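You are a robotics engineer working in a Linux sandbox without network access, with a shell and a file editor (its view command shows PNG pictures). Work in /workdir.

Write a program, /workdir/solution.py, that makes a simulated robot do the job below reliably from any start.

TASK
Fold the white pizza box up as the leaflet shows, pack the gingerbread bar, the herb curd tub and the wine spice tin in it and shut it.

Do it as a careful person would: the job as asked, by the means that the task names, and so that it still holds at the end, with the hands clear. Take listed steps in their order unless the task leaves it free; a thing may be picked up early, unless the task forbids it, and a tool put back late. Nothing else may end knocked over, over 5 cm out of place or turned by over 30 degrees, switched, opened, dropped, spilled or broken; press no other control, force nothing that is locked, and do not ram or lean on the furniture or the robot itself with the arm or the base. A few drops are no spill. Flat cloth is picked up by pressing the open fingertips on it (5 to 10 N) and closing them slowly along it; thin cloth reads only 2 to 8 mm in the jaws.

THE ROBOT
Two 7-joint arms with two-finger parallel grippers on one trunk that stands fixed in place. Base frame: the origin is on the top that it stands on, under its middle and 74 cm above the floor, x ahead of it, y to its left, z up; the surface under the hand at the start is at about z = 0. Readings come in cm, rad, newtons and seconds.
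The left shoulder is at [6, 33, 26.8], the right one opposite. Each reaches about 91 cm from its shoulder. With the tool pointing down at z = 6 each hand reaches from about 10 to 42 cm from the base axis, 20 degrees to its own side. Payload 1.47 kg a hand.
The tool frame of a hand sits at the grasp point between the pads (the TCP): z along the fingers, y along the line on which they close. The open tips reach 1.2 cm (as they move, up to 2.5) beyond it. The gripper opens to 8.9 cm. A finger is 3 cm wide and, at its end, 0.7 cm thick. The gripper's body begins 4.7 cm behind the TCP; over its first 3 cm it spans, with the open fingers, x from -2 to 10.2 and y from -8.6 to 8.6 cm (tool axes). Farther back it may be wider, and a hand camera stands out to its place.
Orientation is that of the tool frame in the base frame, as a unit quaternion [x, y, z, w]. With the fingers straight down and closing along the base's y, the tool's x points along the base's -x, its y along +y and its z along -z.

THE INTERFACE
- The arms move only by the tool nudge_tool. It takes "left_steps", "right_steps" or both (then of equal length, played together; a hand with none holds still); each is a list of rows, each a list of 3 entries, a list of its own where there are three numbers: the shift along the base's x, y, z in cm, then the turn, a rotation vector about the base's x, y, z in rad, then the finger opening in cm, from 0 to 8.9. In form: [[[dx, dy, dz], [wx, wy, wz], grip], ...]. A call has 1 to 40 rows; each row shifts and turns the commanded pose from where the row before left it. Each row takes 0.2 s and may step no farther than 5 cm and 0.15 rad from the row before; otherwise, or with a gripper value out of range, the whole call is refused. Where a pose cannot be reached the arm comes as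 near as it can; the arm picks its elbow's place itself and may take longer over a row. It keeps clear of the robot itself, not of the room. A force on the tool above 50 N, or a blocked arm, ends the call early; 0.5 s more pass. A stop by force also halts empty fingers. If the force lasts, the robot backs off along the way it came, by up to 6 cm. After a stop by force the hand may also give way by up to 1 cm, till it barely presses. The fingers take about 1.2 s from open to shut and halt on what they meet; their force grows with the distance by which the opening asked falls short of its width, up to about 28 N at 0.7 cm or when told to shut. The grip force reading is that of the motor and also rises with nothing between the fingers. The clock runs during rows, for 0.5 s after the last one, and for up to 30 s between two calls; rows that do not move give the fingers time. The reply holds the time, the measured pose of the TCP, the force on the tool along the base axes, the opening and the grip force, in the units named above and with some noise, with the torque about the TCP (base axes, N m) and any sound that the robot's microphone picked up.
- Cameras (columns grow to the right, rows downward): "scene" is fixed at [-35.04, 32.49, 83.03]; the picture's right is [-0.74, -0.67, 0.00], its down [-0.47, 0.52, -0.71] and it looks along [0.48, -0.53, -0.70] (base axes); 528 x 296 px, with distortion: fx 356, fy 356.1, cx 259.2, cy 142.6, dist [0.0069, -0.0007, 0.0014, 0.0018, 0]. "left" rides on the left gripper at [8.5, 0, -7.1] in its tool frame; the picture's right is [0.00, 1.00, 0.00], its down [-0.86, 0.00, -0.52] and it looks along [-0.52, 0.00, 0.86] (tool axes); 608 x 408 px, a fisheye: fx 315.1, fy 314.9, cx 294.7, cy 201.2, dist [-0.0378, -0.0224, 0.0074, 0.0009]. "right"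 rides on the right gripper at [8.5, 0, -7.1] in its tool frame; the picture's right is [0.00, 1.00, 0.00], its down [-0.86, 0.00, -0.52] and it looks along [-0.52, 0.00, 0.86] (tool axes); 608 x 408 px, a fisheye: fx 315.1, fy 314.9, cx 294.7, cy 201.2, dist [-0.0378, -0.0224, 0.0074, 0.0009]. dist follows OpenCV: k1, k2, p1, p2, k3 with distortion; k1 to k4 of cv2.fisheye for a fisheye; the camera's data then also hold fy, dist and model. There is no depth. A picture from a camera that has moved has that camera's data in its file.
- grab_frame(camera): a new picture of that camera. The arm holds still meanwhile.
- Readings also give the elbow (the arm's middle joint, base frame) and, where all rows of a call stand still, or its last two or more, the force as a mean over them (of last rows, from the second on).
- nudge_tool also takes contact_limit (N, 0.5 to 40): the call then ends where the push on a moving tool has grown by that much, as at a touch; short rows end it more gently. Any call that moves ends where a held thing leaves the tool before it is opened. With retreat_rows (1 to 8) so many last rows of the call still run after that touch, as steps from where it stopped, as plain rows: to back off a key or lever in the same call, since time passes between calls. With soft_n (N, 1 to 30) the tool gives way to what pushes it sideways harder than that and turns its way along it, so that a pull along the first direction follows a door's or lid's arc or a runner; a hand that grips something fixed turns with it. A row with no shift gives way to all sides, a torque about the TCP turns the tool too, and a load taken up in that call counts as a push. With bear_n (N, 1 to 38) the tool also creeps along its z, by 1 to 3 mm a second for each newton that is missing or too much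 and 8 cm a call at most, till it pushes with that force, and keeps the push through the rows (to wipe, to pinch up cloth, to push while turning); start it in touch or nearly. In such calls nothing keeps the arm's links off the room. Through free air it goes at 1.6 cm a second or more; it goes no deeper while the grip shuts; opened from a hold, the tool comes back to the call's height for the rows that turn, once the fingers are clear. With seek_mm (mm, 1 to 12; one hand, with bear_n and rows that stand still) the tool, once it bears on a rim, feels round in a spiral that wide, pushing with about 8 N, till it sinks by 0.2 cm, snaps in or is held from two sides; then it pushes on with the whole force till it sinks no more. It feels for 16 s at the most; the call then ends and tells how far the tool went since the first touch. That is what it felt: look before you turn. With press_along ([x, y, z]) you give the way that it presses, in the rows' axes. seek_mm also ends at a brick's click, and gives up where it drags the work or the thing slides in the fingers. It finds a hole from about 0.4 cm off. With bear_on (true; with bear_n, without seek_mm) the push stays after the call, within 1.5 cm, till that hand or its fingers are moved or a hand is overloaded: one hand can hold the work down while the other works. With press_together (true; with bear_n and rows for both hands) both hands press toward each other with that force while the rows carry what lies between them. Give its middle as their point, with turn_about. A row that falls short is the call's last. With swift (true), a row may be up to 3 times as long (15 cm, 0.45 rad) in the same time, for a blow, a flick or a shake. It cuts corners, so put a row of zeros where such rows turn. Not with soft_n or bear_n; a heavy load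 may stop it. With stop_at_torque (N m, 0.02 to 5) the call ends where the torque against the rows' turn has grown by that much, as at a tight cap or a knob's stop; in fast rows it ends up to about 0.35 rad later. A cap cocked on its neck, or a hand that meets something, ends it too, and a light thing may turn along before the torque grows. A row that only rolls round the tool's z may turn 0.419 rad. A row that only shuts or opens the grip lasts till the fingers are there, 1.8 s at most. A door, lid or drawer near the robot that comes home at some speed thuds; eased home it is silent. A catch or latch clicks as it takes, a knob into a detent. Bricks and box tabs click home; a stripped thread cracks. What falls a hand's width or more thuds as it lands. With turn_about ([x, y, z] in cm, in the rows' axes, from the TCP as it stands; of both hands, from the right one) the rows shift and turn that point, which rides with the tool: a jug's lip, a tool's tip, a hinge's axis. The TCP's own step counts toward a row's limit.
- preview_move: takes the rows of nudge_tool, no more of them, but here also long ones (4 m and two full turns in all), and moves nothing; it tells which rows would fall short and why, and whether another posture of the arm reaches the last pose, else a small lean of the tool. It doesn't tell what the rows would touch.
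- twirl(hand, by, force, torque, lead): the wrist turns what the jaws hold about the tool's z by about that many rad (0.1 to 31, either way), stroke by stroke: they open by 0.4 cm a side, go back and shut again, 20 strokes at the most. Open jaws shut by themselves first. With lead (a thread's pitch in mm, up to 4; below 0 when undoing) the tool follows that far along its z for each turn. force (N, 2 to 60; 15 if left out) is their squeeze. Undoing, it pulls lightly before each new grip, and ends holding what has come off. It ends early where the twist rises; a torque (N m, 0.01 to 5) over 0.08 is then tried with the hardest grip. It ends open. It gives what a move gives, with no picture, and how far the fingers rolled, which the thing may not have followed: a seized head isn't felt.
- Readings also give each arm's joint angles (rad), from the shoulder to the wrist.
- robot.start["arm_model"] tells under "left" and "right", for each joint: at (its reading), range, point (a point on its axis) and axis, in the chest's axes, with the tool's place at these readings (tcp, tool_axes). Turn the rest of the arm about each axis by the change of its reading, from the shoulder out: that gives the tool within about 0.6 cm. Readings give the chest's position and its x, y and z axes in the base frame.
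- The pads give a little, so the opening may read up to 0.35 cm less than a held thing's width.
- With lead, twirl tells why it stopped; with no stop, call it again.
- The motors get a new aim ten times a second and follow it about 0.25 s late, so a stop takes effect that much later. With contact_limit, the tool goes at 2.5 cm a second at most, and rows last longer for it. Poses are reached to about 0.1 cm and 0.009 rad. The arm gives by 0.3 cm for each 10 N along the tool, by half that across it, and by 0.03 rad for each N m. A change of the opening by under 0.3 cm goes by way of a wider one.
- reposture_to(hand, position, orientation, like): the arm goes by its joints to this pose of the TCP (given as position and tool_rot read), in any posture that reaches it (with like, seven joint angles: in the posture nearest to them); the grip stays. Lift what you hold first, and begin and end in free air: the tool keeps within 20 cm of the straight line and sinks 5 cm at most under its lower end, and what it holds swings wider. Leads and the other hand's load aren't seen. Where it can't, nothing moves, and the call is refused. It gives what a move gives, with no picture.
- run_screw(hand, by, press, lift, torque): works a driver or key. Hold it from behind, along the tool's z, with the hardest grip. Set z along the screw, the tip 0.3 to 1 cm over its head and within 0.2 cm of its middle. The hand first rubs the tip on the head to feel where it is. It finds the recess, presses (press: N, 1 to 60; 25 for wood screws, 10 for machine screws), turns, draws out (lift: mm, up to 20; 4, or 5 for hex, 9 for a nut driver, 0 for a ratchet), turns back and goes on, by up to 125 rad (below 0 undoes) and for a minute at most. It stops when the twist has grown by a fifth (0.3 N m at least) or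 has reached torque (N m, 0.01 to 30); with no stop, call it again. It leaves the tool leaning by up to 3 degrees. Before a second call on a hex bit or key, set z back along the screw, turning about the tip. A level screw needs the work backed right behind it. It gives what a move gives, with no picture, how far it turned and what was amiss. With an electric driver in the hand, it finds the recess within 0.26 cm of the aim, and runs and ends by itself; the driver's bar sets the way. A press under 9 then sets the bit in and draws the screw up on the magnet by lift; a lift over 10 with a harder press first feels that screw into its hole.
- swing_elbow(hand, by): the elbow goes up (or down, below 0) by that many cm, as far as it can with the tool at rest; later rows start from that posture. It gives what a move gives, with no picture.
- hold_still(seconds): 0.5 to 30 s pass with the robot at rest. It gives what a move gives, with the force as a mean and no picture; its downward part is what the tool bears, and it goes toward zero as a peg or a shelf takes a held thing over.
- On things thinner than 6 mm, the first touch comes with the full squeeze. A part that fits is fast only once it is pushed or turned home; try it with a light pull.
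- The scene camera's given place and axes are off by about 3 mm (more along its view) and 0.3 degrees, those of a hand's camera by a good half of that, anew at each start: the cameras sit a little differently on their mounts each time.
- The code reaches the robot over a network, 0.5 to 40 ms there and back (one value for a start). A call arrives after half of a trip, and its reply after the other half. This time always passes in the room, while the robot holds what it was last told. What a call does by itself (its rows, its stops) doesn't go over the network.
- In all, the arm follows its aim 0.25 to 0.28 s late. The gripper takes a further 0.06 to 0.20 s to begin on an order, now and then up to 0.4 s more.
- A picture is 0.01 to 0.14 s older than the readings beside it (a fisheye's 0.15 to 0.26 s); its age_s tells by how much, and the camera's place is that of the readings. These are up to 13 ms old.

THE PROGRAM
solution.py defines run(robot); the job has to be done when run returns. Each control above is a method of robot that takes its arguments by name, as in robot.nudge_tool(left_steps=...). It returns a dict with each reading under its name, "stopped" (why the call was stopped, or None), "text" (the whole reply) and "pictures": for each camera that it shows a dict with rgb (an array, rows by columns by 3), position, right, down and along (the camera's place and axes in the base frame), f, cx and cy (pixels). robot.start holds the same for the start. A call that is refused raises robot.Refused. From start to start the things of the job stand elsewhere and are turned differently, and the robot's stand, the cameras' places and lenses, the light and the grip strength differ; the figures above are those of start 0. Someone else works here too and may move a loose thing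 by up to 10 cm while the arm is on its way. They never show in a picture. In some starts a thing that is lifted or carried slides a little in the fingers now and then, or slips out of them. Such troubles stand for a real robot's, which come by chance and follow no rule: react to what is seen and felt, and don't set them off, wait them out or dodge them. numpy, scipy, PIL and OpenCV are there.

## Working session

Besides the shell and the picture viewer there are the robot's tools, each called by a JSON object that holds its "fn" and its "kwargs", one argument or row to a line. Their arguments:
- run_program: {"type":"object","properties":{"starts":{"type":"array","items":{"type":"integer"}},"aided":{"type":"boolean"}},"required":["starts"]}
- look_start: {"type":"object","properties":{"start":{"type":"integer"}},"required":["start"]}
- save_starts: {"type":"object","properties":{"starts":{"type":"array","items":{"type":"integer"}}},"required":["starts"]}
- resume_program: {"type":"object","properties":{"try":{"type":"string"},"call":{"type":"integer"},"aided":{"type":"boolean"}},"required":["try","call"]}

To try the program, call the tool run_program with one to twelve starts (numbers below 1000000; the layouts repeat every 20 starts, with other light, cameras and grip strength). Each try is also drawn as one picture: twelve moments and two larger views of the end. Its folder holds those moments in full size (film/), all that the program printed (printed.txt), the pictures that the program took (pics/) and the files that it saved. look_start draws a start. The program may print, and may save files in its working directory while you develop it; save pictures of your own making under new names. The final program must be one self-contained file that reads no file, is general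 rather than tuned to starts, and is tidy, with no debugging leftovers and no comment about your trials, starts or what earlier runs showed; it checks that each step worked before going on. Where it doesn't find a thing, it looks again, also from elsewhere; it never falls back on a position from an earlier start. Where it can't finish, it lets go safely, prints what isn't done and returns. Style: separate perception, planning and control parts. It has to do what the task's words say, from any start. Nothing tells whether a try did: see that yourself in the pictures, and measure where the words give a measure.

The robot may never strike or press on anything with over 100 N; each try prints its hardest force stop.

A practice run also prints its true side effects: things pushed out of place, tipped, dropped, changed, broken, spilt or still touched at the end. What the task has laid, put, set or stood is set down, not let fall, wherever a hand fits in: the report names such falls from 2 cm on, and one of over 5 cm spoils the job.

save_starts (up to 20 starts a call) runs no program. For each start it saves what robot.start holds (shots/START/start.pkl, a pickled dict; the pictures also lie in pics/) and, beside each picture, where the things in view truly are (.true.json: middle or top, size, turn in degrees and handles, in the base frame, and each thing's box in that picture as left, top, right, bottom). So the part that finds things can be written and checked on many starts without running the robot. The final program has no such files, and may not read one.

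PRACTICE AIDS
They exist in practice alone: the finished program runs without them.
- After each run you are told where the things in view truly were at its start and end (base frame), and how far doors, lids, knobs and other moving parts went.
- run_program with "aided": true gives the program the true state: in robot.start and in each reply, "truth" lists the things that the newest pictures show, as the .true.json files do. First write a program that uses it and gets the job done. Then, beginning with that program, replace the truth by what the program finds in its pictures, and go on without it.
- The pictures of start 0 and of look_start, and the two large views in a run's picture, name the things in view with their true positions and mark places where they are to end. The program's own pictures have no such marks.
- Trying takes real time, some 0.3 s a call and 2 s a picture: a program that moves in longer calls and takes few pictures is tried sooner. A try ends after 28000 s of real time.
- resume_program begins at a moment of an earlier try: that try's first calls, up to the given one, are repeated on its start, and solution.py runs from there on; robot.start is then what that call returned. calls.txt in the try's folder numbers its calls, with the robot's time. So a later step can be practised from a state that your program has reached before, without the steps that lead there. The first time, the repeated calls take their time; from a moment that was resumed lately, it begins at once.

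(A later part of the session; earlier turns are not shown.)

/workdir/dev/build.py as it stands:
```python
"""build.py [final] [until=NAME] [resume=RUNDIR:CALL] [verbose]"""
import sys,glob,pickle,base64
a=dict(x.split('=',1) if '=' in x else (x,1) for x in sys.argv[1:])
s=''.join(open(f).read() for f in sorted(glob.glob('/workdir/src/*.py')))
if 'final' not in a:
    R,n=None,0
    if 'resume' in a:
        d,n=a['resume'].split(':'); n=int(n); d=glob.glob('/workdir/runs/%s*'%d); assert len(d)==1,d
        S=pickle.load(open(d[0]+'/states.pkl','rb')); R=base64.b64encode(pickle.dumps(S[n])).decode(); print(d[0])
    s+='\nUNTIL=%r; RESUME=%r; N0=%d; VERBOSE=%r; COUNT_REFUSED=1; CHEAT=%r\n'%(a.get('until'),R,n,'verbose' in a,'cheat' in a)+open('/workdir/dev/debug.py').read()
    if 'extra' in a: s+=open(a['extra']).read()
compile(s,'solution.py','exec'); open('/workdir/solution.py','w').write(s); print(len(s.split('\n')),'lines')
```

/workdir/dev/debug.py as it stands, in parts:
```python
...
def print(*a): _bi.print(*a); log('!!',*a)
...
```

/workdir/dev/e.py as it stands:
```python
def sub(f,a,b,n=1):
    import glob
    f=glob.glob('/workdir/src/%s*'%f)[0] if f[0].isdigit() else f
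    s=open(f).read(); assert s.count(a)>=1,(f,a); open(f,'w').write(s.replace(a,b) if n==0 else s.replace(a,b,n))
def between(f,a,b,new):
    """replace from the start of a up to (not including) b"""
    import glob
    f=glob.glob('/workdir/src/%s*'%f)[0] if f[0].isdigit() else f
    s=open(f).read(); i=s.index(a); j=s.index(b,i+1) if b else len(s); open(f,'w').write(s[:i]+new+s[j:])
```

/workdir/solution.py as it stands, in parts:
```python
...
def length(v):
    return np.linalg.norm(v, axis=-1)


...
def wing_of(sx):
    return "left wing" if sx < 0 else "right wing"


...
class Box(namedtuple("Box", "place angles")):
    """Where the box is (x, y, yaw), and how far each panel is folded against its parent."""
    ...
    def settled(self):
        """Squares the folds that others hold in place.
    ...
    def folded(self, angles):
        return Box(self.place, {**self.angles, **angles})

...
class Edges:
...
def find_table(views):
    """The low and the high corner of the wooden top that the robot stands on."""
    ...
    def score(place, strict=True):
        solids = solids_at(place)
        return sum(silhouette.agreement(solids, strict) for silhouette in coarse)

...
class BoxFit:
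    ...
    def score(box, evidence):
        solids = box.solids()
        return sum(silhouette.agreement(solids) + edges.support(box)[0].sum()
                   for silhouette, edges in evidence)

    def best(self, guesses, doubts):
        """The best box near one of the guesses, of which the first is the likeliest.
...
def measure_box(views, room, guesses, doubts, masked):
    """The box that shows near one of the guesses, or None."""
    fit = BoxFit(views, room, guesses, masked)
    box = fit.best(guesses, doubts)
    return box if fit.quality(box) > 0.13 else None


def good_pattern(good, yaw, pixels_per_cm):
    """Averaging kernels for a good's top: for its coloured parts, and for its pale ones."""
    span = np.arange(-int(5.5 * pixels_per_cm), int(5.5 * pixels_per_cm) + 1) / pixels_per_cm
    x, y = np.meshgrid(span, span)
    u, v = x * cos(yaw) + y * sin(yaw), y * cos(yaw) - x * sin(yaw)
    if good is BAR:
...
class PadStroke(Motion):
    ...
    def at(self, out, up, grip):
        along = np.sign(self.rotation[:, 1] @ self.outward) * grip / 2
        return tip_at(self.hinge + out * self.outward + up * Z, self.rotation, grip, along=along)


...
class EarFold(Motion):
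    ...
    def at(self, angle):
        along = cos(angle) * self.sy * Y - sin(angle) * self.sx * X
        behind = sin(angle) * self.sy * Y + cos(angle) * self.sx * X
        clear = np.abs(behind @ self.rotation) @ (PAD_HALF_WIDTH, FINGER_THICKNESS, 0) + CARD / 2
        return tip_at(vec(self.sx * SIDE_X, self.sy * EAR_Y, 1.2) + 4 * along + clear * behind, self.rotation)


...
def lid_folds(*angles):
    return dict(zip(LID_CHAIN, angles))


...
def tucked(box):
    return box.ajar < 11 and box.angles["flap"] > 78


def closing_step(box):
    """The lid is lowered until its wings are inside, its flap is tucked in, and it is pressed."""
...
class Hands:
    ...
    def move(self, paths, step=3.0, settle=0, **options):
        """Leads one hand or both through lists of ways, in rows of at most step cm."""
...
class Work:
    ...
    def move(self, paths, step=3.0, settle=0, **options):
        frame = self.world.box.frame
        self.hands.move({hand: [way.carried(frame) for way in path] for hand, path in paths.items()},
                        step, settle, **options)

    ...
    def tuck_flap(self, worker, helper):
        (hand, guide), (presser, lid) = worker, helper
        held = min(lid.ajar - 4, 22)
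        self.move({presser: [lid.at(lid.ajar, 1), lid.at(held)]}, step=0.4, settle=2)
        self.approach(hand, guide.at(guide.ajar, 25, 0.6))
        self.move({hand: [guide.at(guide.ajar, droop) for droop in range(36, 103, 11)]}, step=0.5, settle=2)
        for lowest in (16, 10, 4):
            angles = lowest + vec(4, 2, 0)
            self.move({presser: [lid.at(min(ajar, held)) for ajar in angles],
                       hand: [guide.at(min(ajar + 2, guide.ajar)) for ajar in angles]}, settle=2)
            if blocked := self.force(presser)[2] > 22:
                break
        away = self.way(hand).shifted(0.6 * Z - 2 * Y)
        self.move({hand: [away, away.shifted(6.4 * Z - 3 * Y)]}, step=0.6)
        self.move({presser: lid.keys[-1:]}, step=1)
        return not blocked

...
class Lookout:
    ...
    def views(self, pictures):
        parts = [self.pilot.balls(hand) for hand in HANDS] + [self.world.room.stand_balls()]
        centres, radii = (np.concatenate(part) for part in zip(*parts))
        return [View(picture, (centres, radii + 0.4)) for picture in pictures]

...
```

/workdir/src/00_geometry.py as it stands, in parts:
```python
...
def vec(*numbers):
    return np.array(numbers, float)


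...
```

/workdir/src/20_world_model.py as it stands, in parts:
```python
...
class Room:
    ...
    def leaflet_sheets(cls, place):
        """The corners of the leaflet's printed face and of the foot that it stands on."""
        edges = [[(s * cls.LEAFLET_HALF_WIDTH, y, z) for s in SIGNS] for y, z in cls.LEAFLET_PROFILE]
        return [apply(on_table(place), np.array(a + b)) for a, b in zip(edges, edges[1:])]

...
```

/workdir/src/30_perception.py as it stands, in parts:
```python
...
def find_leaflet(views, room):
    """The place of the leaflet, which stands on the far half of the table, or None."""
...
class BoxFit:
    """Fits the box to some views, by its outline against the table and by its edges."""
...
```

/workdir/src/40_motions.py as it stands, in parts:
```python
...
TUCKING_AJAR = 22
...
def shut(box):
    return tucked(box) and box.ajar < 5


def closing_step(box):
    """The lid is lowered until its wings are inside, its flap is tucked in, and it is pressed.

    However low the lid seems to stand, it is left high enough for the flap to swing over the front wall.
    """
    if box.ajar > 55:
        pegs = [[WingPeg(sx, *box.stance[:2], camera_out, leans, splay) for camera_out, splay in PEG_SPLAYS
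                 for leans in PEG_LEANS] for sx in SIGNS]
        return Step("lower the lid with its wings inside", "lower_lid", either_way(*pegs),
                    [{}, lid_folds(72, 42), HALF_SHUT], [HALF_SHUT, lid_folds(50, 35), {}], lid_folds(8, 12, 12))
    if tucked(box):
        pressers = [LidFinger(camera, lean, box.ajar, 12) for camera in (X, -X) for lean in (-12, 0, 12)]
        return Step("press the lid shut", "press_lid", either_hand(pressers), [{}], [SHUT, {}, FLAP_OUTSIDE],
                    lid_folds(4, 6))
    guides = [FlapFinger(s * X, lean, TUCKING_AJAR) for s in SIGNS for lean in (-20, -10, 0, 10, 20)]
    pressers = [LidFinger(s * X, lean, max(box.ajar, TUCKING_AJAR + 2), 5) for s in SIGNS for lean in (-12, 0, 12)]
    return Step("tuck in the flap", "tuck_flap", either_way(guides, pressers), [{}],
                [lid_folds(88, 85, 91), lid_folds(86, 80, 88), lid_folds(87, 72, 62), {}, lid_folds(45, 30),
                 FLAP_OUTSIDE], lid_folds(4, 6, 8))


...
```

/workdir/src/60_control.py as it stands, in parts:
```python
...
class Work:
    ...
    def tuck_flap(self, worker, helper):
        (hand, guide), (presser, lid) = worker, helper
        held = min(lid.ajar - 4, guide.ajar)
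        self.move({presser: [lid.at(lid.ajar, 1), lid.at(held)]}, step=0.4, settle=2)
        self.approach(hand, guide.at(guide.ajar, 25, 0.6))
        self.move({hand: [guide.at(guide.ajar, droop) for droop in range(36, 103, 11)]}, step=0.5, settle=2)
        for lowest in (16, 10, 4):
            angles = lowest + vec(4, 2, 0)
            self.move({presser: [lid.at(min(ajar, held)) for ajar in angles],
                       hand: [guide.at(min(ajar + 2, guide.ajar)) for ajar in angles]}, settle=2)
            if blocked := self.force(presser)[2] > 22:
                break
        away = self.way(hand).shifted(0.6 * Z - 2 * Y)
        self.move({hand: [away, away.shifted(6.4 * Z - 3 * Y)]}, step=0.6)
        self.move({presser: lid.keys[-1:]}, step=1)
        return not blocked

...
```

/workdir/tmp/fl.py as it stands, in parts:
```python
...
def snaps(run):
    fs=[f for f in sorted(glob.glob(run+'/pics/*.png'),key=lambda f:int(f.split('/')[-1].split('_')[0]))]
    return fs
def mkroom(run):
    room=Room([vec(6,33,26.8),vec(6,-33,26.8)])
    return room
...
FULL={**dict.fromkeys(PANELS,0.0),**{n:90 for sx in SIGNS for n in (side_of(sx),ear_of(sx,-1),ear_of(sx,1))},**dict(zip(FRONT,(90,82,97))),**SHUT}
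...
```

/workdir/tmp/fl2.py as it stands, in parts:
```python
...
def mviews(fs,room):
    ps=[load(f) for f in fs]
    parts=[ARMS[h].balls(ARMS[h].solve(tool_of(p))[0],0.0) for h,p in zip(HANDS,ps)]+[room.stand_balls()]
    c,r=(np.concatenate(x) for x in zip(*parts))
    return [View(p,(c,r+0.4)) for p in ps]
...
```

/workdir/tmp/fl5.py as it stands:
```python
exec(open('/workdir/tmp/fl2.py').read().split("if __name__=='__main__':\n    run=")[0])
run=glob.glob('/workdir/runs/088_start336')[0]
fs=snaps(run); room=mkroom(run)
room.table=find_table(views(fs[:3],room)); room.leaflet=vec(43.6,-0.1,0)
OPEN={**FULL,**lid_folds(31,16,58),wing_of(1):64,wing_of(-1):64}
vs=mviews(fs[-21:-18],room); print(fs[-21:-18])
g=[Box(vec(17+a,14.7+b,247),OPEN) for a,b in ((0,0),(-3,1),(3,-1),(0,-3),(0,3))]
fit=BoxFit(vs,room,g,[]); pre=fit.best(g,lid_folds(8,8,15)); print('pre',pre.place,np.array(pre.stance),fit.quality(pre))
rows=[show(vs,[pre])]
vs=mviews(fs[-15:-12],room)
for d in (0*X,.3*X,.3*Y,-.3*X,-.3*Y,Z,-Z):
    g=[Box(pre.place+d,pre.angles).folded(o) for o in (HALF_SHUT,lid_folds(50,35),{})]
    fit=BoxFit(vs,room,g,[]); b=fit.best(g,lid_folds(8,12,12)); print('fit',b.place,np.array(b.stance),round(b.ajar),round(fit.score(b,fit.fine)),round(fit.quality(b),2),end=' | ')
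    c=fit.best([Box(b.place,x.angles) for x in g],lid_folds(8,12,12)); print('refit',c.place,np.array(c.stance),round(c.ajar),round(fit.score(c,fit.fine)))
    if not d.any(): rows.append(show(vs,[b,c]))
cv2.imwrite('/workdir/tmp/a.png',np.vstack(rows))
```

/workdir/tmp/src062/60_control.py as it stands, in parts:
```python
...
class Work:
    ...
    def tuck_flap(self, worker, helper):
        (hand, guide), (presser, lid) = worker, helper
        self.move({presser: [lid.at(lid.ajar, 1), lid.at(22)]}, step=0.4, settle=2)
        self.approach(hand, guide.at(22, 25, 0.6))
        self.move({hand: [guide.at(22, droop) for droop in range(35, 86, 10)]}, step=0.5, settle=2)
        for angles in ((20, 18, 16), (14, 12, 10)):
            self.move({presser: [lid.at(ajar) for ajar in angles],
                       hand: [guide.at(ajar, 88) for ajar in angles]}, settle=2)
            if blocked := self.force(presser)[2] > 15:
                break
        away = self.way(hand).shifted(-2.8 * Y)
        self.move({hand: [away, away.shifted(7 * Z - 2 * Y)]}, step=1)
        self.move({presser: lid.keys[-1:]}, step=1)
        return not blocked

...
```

View /workdir/tmp/a.png

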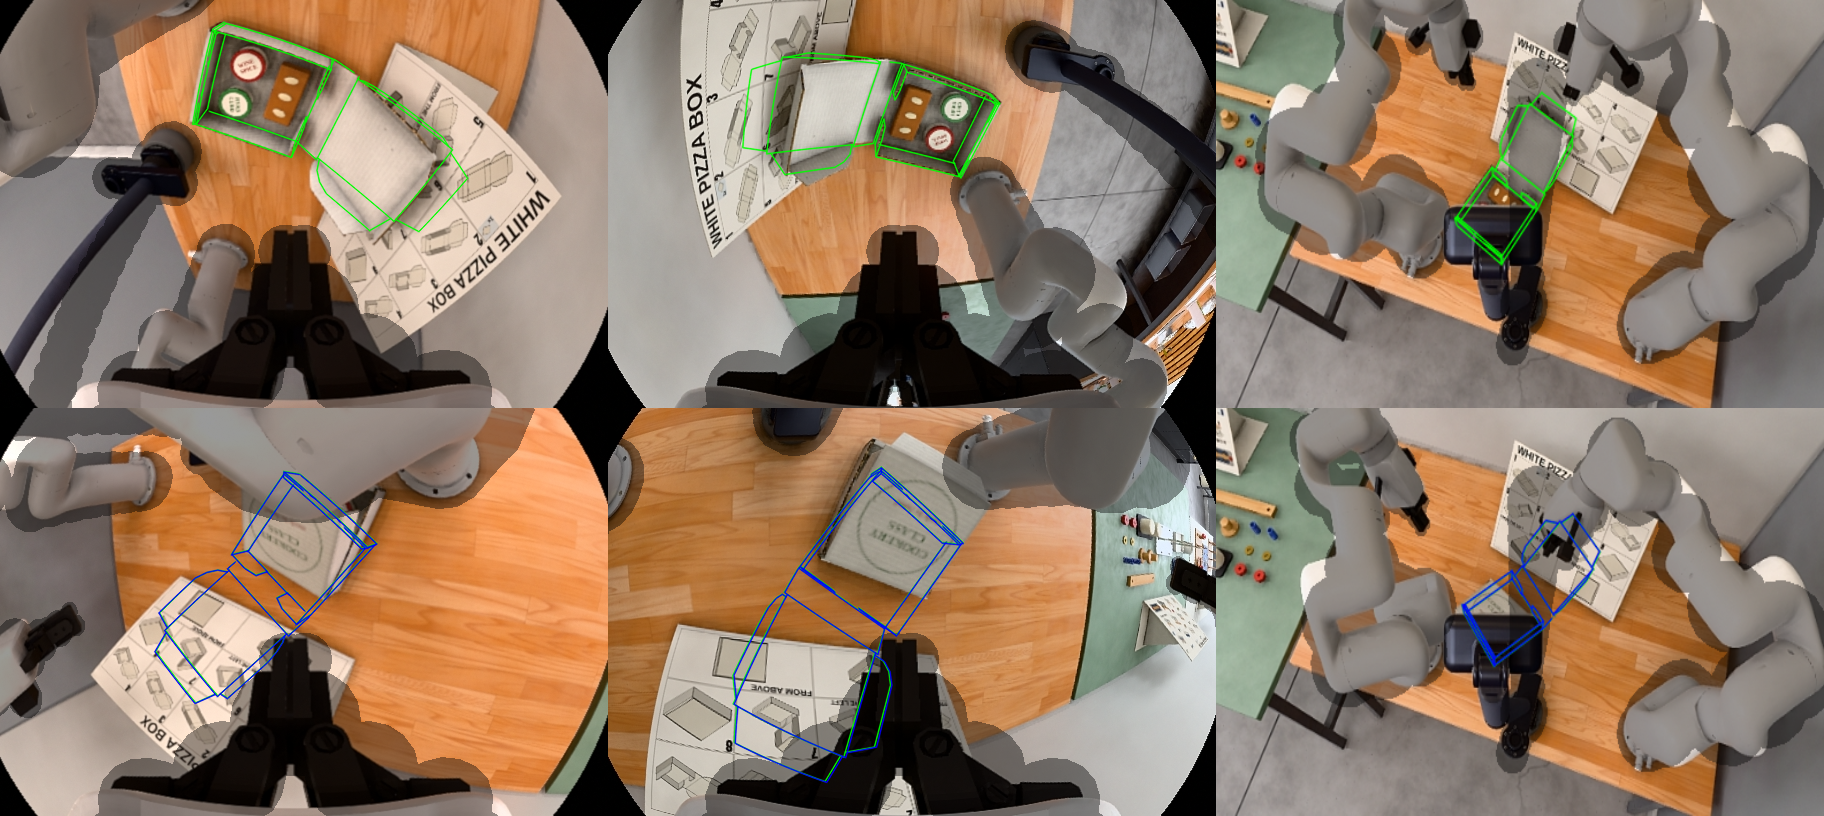

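```bash
cd /workdir && sed -n '/def clutter/,/def /p' src/20_world_model.py && python3 - <<'EOF'
s=open('tmp/fl5.py').read()
s=s.replace("room.leaflet=vec(43.6,-0.1,0)","room.leaflet=find_leaflet(mviews(fs[3:6],room),room); print(room.leaflet,fs[3:6]); MK=room.leaflet_sheets(room.leaflet)")
s=s.replace("BoxFit(vs,room,g,[])","BoxFit(vs,room,g,MK)")
open('tmp/fl5.py','w').write(s)
EOF
time python3 tmp/fl5.py
```

```text
    def clutter(self):
        """The solids that hide the table or the box in pictures, or could be taken for the box."""
        solids = self.room.leaflet_sheets(self.room.leaflet)
        packed = [(good, self.box.to_base(place)) for good, place in self.packed.items()]
        for good, place in self.goods() + packed:
            rim = 1.1 * good_rim(good)
            solids.append(apply(on_table(place), np.vstack([rim, rim + (good.height + CARD) * Z])))
        return solids
[  43.8    0.2 -102.2] ['/workdir/runs/088_start336/pics/006_left.png', '/workdir/runs/088_start336/pics/007_right.png', '/workdir/runs/088_start336/pics/008_scene.png']
['/workdir/runs/088_start336/pics/929_left.png', '/workdir/runs/088_start336/pics/930_right.png', '/workdir/runs/088_start336/pics/931_scene.png']
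pre [ 19.   14.2 249. ] [26. 25. 58.] 0.20384317310468938
fit [ 17.2  14.6 246. ] [132.   42.   48.8] 6 727 0.17 | refit [ 17.   14.5 246.2] [93.  61.2 54. ] 26 774
fit [ 17.1  14.6 246.2] [124.   47.   52.8] 9 724 0.2 | refit [ 17.1  14.4 246.8] [93.  60.5 53.5] 26 776
fit [ 17.2  14.5 246.5] [123.  52.  40.] 5 726 0.18 | refit [ 17.1  14.5 246.5] [93. 61. 53.] 26 776
fit [ 17.1  14.6 246.5] [119.  52.  49.] 9 721 0.2 | refit [ 17.1  14.5 246.8] [93.  60.8 52. ] 26 774
fit [ 17.   14.5 246. ] [93.  60.5 54.5] 26 774 0.3 | refit [ 17.   14.5 246. ] [93.  60.5 54.8] 26 774
fit [ 17.2  14.6 246. ] [121.  54.  40.] 5 725 0.18 | refit [ 17.1  14.5 246.5] [93.  61.2 52.8] 26 775
fit [ 17.2  14.6 246. ] [122.   54.   37.8] 4 726 0.17 | refit [ 17.   14.5 246.2] [93. 61. 54.] 26 775
real	0m41.469s
user	0m41.412s
sys	0m0.140s
```

View /workdir/tmp/a.png

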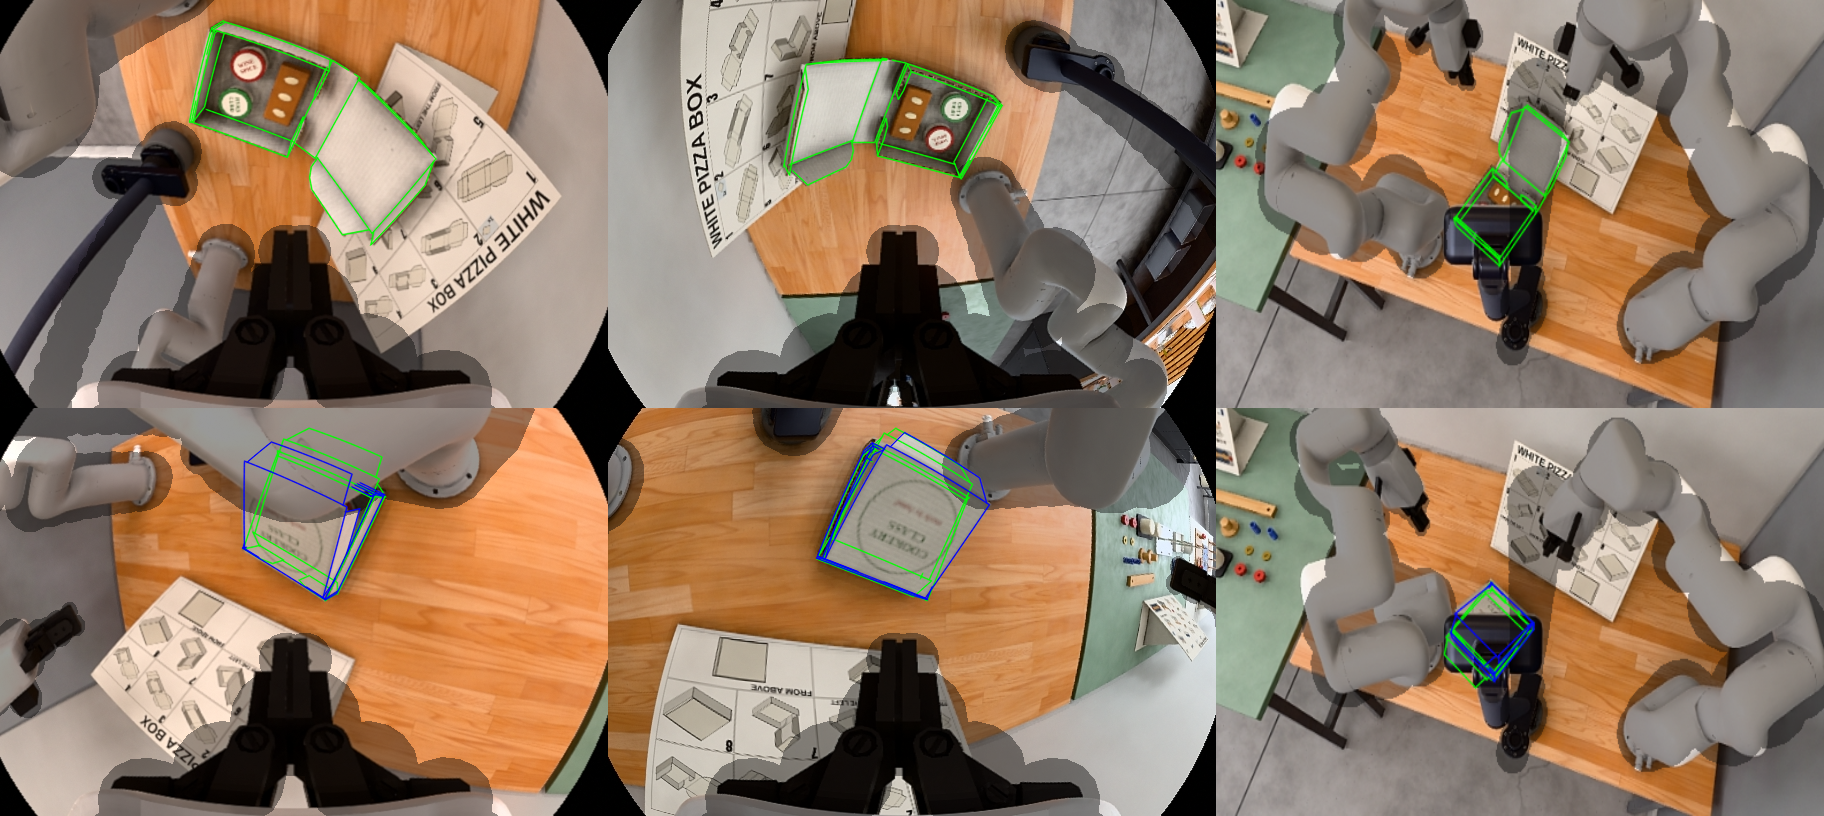

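```bash
cd /workdir && cat > tmp/ed.py <<'EOF'
exec(open('dev/e.py').read())
sub('30','''    """The box that shows near one of the guesses, or None."""
    fit = BoxFit(views, room, guesses, masked)
    box = fit.best(guesses, doubts)
''','''    """The box that shows near one of the guesses, or None.

    A shift can pass for a wrong fold, so the guesses are tried again at the place of a box that has moved.
    """
    fit = BoxFit(views, room, guesses, masked)
    box = fit.best(guesses, doubts)
    if doubts and length((box.place - guesses[0].place)[:2]) > 1:
        again = fit.best([Box(box.place, guess.angles) for guess in guesses], doubts)
        if fit.score(again, fit.fine) > fit.score(box, fit.fine) + 10:
            box = again
''')
sub('40','''max(box.ajar, TUCKING_AJAR + 2), 5)''','''max(box.ajar, TUCKING_AJAR + 4), 5)''')
sub('60','''        held = min(lid.ajar - 4, guide.ajar)
        self.move({presser: [lid.at(lid.ajar, 1), lid.at(held)]}, step=0.4, settle=2)
''','''        self.move({presser: [lid.at(lid.ajar, 1), lid.at(guide.ajar)]}, step=0.4, settle=2)
''')
sub('60','''            self.move({presser: [lid.at(min(ajar, held)) for ajar in angles],
                       hand: [guide.at(min(ajar + 2, guide.ajar)) for ajar in angles]}, settle=2)''',
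'''            self.move({presser: [lid.at(ajar) for ajar in angles],
                       hand: [guide.at(ajar + 2) for ajar in angles]}, settle=2)''')
EOF
python3 tmp/ed.py && python3 dev/build.py final && diff tmp/final_v4.py solution.py; awk 'length>120' solution.py; python3 -m pyflakes solution.py 2>/dev/null; cat dev/mk.sh; sed -n '/    def attempt/,/return felt_right/p' src/70_job.py | head -3
```

```text
2847 lines
823c823,826
<     """The box that shows near one of the guesses, or None."""
---
>     """The box that shows near one of the guesses, or None.
> 
>     A shift can pass for a wrong fold, so the guesses are tried again at the place of a box that has moved.
>     """
825a829,832
>     if doubts and length((box.place - guesses[0].place)[:2]) > 1:
>         again = fit.best([Box(box.place, guess.angles) for guess in guesses], doubts)
>         if fit.score(again, fit.fine) > fit.score(box, fit.fine) + 10:
>             box = again
1436a1444
> TUCKING_AJAR = 22
1442a1451,1454
> def shut(box):
>     return tucked(box) and box.ajar < 5
> 
> 
1444c1456,1459
<     """The lid is lowered until its wings are inside, its flap is tucked in, and it is pressed."""
---
>     """The lid is lowered until its wings are inside, its flap is tucked in, and it is pressed.
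> 
>     However low the lid seems to stand, it is left high enough for the flap to swing over the front wall.
>     """
1454,1455c1469,1470
<     guides = [FlapFinger(s * X, lean, min(box.ajar, 22)) for s in SIGNS for lean in (-20, -10, 0, 10, 20)]
<     pressers = [LidFinger(s * X, lean, box.ajar, 5) for s in SIGNS for lean in (-12, 0, 12)]
---
>     guides = [FlapFinger(s * X, lean, TUCKING_AJAR) for s in SIGNS for lean in (-20, -10, 0, 10, 20)]
>     pressers = [LidFinger(s * X, lean, max(box.ajar, TUCKING_AJAR + 4), 5) for s in SIGNS for lean in (-12, 0, 12)]
1457,1458c1472,1473
<                 [lid_folds(88, 85, 91), lid_folds(86, 80, 88), lid_folds(87, 72, 62), {}, lid_folds(45, 30)],
<                 lid_folds(4, 6, 8))
---
>                 [lid_folds(88, 85, 91), lid_folds(86, 80, 88), lid_folds(87, 72, 62), {}, lid_folds(45, 30),
>                  FLAP_OUTSIDE], lid_folds(4, 6, 8))
1492c1507
<            Task("pressing the lid shut", closing_step, lambda box: box.ajar < 5)]
---
>            Task("pressing the lid shut", closing_step, shut)]
2499,2500c2514
<         held = min(lid.ajar - 4, 22)
<         self.move({presser: [lid.at(lid.ajar, 1), lid.at(held)]}, step=0.4, settle=2)
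---
>         self.move({presser: [lid.at(lid.ajar, 1), lid.at(guide.ajar)]}, step=0.4, settle=2)
2505,2506c2519,2520
<             self.move({presser: [lid.at(min(ajar, held)) for ajar in angles],
<                        hand: [guide.at(min(ajar + 2, guide.ajar)) for ajar in angles]}, settle=2)
---
>             self.move({presser: [lid.at(ajar) for ajar in angles],
>                        hand: [guide.at(ajar + 2) for ajar in angles]}, settle=2)
#!/bin/bash
# mk.sh "layouts a" "layouts b" thr
cd /workdir; export OMP_NUM_THREADS=1 OPENBLAS_NUM_THREADS=1
python3 dev/mock.py "$1" $3 > tmp/m0.txt 2>&1 &  python3 dev/mock.py "$2" $3 > tmp/m1.txt 2>&1; wait
cat tmp/m0.txt tmp/m1.txt | awk '!s[$0]++' | sed 's/  */ /g; s/\[ /[/g; s/np.float64//g; s/np.int64//g' | cut -c1-${4:-400}
    def attempt(self, step, later):
        """Does a step and looks at the result; tells whether it felt right."""
        outcomes, doubts, felt_right, missed = [{}], {}, False, False
```

```bash
cd /workdir && export OMP_NUM_THREADS=1 OPENBLAS_NUM_THREADS=1 && cp solution.py tmp/final_v5.py && timeout 300 python3 dev/mock.py "(9,)" 99 2>&1 | tail -5 | cut -c1-300; cat > tmp/fl6.py <<'EOF'
exec(open('/workdir/tmp/fl2.py').read().split("if __name__=='__main__':\n    run=")[0])
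run=glob.glob('/workdir/runs/088_start336')[0]
fs=snaps(run); room=mkroom(run)
room.table=find_table(views(fs[:3],room)); room.leaflet=vec(43.8,.2,-102.2); MK=room.leaflet_sheets(room.leaflet)
box=Box(vec(19,14.2,249),{**FULL,**lid_folds(26,25,58),wing_of(1):64,wing_of(-1):64})
for sel in (fs[-15:-12],fs[-9:-6],fs[-3:]):
    step=closing_step(box)
    box=measure_box(mviews(sel,room),room,[box.folded(o) for o in step.outcomes],step.doubts,MK).settled()
    print(step.name,box.place,np.array(box.stance),tucked(box),shut(box))
EOF
python3 tmp/fl6.py; cmp solution.py tmp/final_v5.py
```

```text
9 222s v1 sight 0.96 0.95 peelR5 >14,-8,165(3) sideL3 wL:48,32(2) >24,12,165(1) peelR2 sideR1 earL2 >21,-2,170(3) earL4 >24,12,150(1) earR3 earR2 peelL1 rontL3 >24,12,165(0) lidR4 lidR4 >16,4,180(1) lidR2 wingR2 >20,-4,165(0) wingR2 pkL0 gR:36,-48(4) pkL0 gR:18,-8(16) pkR2 hL:17,0(9) pkL2 wL:23,-2(3
maxrss MB 408.2890625
lower the lid with its wings inside [ 17.   14.5 246.2] [93.  61.2 54. ] False False
tuck in the flap [ 17.2  14.6 247. ] [87.5 91.5 26. ] False False
tuck in the flap [ 17.2  14.6 247.2] [87.5 91.5 28. ] False False
```

{"fn": "run_program", "kwargs": {
  "starts": [408,409,410,411,412,413,414,415,416,417,418,419]
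}}

```text
start 408: the program ran to its end; ended at 1596 s after 899 calls; force stops 0; side effects: none; picture: runs/089_start408/film.png
truly, at the start (base frame, cm): white pizza box middle [10.6, -14.9, 0.2], turned -175.0 degrees; gingerbread bar middle [16.3, -57.3, 1.0], turned -49.0 degrees; white pizza box inside top [10.6, -15.1, 0.3], turned -175.0 degrees; herb curd tub middle [24.3, 17.0, 1.3], turned -111.0 degrees; wine spice tin middle [29.6, 6.4, 1.1], turned -75.0 degrees; leaflet middle [40.6, -24.4, 13.3], turned -94.0 degrees; white pizza box left lid wing middle [21.9, -36.0, 0.2], turned to 0.0 degrees (shut 90.0, open 0.0); white pizza box lid flap middle [13.2, -46.5, 0.2], turned to 0.0 degrees (shut 90.0, open 0.0); white pizza box left front ear middle [20.2, -2.9, 0.2], turned to -0.0 degrees (shut 90.0, open 0.0); white pizza box left back ear middle [22.0, -25.0, 0.2], turned to 0.0 degrees (shut 90.0, open 0.0); white pizza box left side middle [21.1, -14.1, 0.2], turned to 0.0 degrees (shut 90.0, open 0.0); white pizza box lid middle [12.4, -36.5, 0.2], turned to 0.0 degrees (shut 90.0, open 0.0)
truly, at the end (base frame, cm): white pizza box inside top [31.2, 23.3, 0.3], turned -165.0 degrees; white pizza box wall top middle [29.0, 31.5, 5.0], turned to 81.8 degrees (shut 90.0, open 0.0); white pizza box back wall middle [33.4, 15.1, 2.6], turned to 90.4 degrees (shut 90.0, open 0.0); white pizza box lid flap middle [29.2, 30.8, 3.1], turned to 90.8 degrees (shut 90.0, open 0.0); white pizza box front wall middle [28.9, 31.8, 2.6], turned to 89.5 degrees (shut 90.0, open 0.0); white pizza box inner wall middle [29.1, 31.1, 2.7], turned to 97.2 degrees (shut 90.0, open 0.0); white pizza box lid middle [31.3, 23.0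, 5.0], turned to 89.4 degrees (shut 90.0, open 0.0); leaflet middle [40.6, -24.4, 13.3], turned -94.0 degrees; white pizza box right lid wing middle [23.7, 21.3, 3.1], turned to 87.7 degrees (shut 90.0, open 0.0); white pizza box right side middle [23.2, 21.3, 2.6], turned to 89.5 degrees (shut 90.0, open 0.0); white pizza box left side middle [39.0, 25.5, 2.6], turned to 89.8 degrees (shut 90.0, open 0.0)
truly, parts that move: white pizza box left lid wing turns from 90 (shut) to 0 (open) degrees: 0 at the start, 0 to 125.5 on the way, 87.7 at the end; white pizza box lid flap turns from 90 (shut) to 0 (open) degrees: 0 at the start, -9.2 to 131.4 on the way, 90.8 at the end; white pizza box left front ear turns from 90 (shut) to 0 (open) degrees: -0 at the start, -77.9 to 161.2 on the way, 89.6 at the end; white pizza box left back ear turns from 90 (shut) to 0 (open) degrees: 0 at the start, -77.9 to 165.1 on the way, 89.6 at the end; white pizza box left side turns from 90 (shut) to 0 (open) degrees: 0 at the start, 0 to 160.8 on the way, 89.8 at the end; white pizza box lid turns from 90 (shut) to 0 (open) degrees: 0 at the start, -1.5 to 89.4 on the way, 89.4 at the end; white pizza box inner wall turns from 90 (shut) to 0 (open) degrees: 0 at the start, 0 to 108.6 on the way, 97.2 at the end; white pizza box front wall turns from 90 (shut) to 0 (open) degrees: -0 at the start, -0 to 89.9 on the way, 89.5 at the end

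start 409: the program ran to its end; ended at 1347 s after 748 calls; force stops 0; side effects: none; picture: runs/089_start409/film.png
truly, at the start (base frame, cm): white pizza box middle [15.9, -10.3, 0.2], turned -173.0 degrees; gingerbread bar middle [3.0, -48.8, 1.0], turned -140.0 degrees; white pizza box inside top [15.9, -10.5, 0.3], turned -173.0 degrees; herb curd tub middle [0.4, 10.0, 1.3], turned 58.0 degrees; wine spice tin middle [19.6, 19.0, 1.1], turned 92.0 degrees; leaflet middle [42.3, -13.8, 13.3], turned -92.0 degrees; white pizza box left side middle [26.3, -8.9, 0.2], turned to 0.0 degrees (shut 90.0, open 0.0); white pizza box left front ear middle [24.9, 2.2, 0.2], turned to -0.0 degrees (shut 90.0, open 0.0); white pizza box lid flap middle [20.0, -41.7, 0.2], turned to 0.0 degrees (shut 90.0, open 0.0); white pizza box left back ear middle [27.8, -19.8, 0.2], turned to 0.0 degrees (shut 90.0, open 0.0); white pizza box left lid wing middle [28.2, -30.8, 0.2], turned to 0.0 degrees (shut 90.0, open 0.0); white pizza box lid middle [18.7, -31.7, 0.2], turned to 0.0 degrees (shut 90.0, open 0.0); white pizza box front wall middle [14.4, 0.7, 0.2], turned to -0.0 degrees (shut 90.0, open 0.0); white pizza box wall top middle [14.1, 3.4, 0.2], turned to -0.0 degrees (shut 90.0, open 0.0); white pizza box back wall middle [17.3, -21.3, 0.2], turned to -0.0 degrees (shut 90.0, open 0.0); white pizza box inner wall middle [13.7, 6.1, 0.2], turned to 0.0 degrees (shut 90.0, open 0.0)
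truly, at the end (base frame, cm): white pizza box inside top [22.9, 6.9, 0.3], turned -179.0 degrees; leaflet middle [43.3, -14.0, 13.3], turned -92.0 degrees; white pizza box wall top middle [22.7, 15.4, 5.0], turned to 81.7 degrees (shut 90.0, open 0.0); white pizza box lid flap middle [22.7, 14.7, 3.3], turned to 91.6 degrees (shut 90.0, open 0.0); white pizza box front wall middle [22.7, 15.8, 2.6], turned to 89.5 degrees (shut 90.0, open 0.0); white pizza box inner wall middle [22.7, 15.1, 2.7], turned to 97.3 degrees (shut 90.0, open 0.0); white pizza box back wall middle [23.1, -1.5, 2.6], turned to 90.4 degrees (shut 90.0, open 0.0); white pizza box lid middle [22.9, 6.6, 5.1], turned to 88.5 degrees (shut 90.0, open 0.0); white pizza box right lid wing middle [15.1, 6.8, 3.2], turned to 87.7 degrees (shut 90.0, open 0.0); white pizza box left side middle [31.1, 7.3, 2.6], turned to 89.5 degrees (shut 90.0, open 0.0); white pizza box right side middle [14.7, 6.9, 2.6], turned to 89.7 degrees (shut 90.0, open 0.0)
truly, parts that move: white pizza box left side turns from 90 (shut) to 0 (open) degrees: 0 at the start, 0 to 161.4 on the way, 89.5 at the end; white pizza box left front ear turns from 90 (shut) to 0 (open) degrees: -0 at the start, -78.9 to 160.4 on the way, 89.6 at the end; white pizza box lid flap turns from 90 (shut) to 0 (open) degrees: 0 at the start, -10.2 to 127.5 on the way, 91.6 at the end; white pizza box left back ear turns from 90 (shut) to 0 (open) degrees: 0 at the start, -78.8 to 158.6 on the way, 89.8 at the end; white pizza box left lid wing turns from 90 (shut) to 0 (open) degrees: 0 at the start, 0 to 125.1 on the way, 87.7 at the end; white pizza box lid turns from 90 (shut) to 0 (open) degrees: 0 at the start, -1.5 to 88.5 on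 the way, 88.5 at the end; white pizza box front wall turns from 90 (shut) to 0 (open) degrees: -0 at the start, -0 to 90.6 on the way, 89.5 at the end; white pizza box wall top turns from 90 (shut) to 0 (open) degrees: -0 at the start, -0 to 97.1 on the way, 81.7 at the end
Could not pack the gingerbread bar, as the gingerbread bar is no longer in the fingers.
Could not pack the gingerbread bar, as the load slipped out of the fingers.

start 410: the program ran to its end; ended at 1265 s after 704 calls; force stops 0; side effects: none; picture: runs/089_start410/film.png
truly, at the start (base frame, cm): white pizza box middle [15.3, 4.6, 0.2], turned -177.0 degrees; gingerbread bar middle [8.5, -56.4, 1.0], turned -122.0 degrees; white pizza box inside top [15.3, 4.4, 0.3], turned -177.0 degrees; herb curd tub middle [21.8, 33.5, 1.3], turned 17.0 degrees; wine spice tin middle [35.4, 23.0, 1.1], turned 66.0 degrees; leaflet middle [41.2, -22.7, 13.3], turned -105.0 degrees; white pizza box left back ear middle [26.4, -5.9, 0.2], turned to 0.0 degrees (shut 90.0, open 0.0); white pizza box left lid wing middle [25.9, -16.9, 0.2], turned to 0.0 degrees (shut 90.0, open 0.0); white pizza box left front ear middle [25.4, 16.3, 0.2], turned to -0.0 degrees (shut 90.0, open 0.0); white pizza box left side middle [25.9, 5.1, 0.2], turned to 0.0 degrees (shut 90.0, open 0.0); white pizza box back wall middle [15.8, -6.5, 0.2], turned to -0.0 degrees (shut 90.0, open 0.0); white pizza box lid middle [16.3, -17.0, 0.2], turned to 0.0 degrees (shut 90.0, open 0.0); white pizza box inner wall middle [14.6, 21.1, 0.2], turned to 0.0 degrees (shut 90.0, open 0.0); white pizza box wall top middle [14.7, 18.4, 0.2], turned to -0.0 degrees (shut 90.0, open 0.0); white pizza box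 front wall middle [14.8, 15.7, 0.2], turned to -0.0 degrees (shut 90.0, open 0.0); white pizza box lid flap middle [16.7, -27.1, 0.2], turned to 0.0 degrees (shut 90.0, open 0.0)
truly, at the end (base frame, cm): leaflet middle [41.2, -22.7, 13.3], turned -105.0 degrees; white pizza box wall top middle [29.9, 9.5, 5.0], turned to 80.7 degrees (shut 90.0, open 0.0); white pizza box lid flap middle [29.6, 8.7, 3.2], turned to 88.2 degrees (shut 90.0, open 0.0); white pizza box back wall middle [25.3, -7.0, 2.6], turned to 87.9 degrees (shut 90.0, open 0.0); white pizza box front wall middle [29.9, 9.8, 2.6], turned to 89.5 degrees (shut 90.0, open 0.0); white pizza box inner wall middle [29.8, 9.2, 2.7], turned to 98.3 degrees (shut 90.0, open 0.0); white pizza box lid middle [27.4, 0.8, 5.0], turned to 91.4 degrees (shut 90.0, open 0.0); white pizza box right lid wing middle [20.0, 3.2, 3.2], turned to 87.8 degrees (shut 90.0, open 0.0); white pizza box right side middle [19.8, 3.7, 2.6], turned to 90.1 degrees (shut 90.0, open 0.0); white pizza box left side middle [35.5, -0.7, 2.6], turned to 89.3 degrees (shut 90.0, open 0.0)
truly, parts that move: white pizza box left back ear turns from 90 (shut) to 0 (open) degrees: 0 at the start, -78.8 to 159 on the way, 89.5 at the end; white pizza box left lid wing turns from 90 (shut) to 0 (open) degrees: 0 at the start, 0 to 123.9 on the way, 87.6 at the end; white pizza box left front ear turns from 90 (shut) to 0 (open) degrees: -0 at the start, -78.8 to 161.7 on the way, 89.6 at the end; white pizza box left side turns from 90 (shut) to 0 (open) degrees: 0 at the start, 0 to 161.1 on the way, 89.3 at the end; white pizza box back wall turns from 90 (shut) to 0 (open) degrees: -0 at the start, -2.7 to 90.5 on the way, 87.9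 at the end; white pizza box lid turns from 90 (shut) to 0 (open) degrees: 0 at the start, -1.5 to 91.4 on the way, 91.4 at the end; white pizza box inner wall turns from 90 (shut) to 0 (open) degrees: 0 at the start, 0 to 107.8 on the way, 98.3 at the end; white pizza box wall top turns from 90 (shut) to 0 (open) degrees: -0 at the start, -0 to 91.6 on the way, 80.7 at the end

start 411: the program ran to its end; ended at 1268 s after 691 calls; force stops 0; side effects: none; picture: runs/089_start411/film.png
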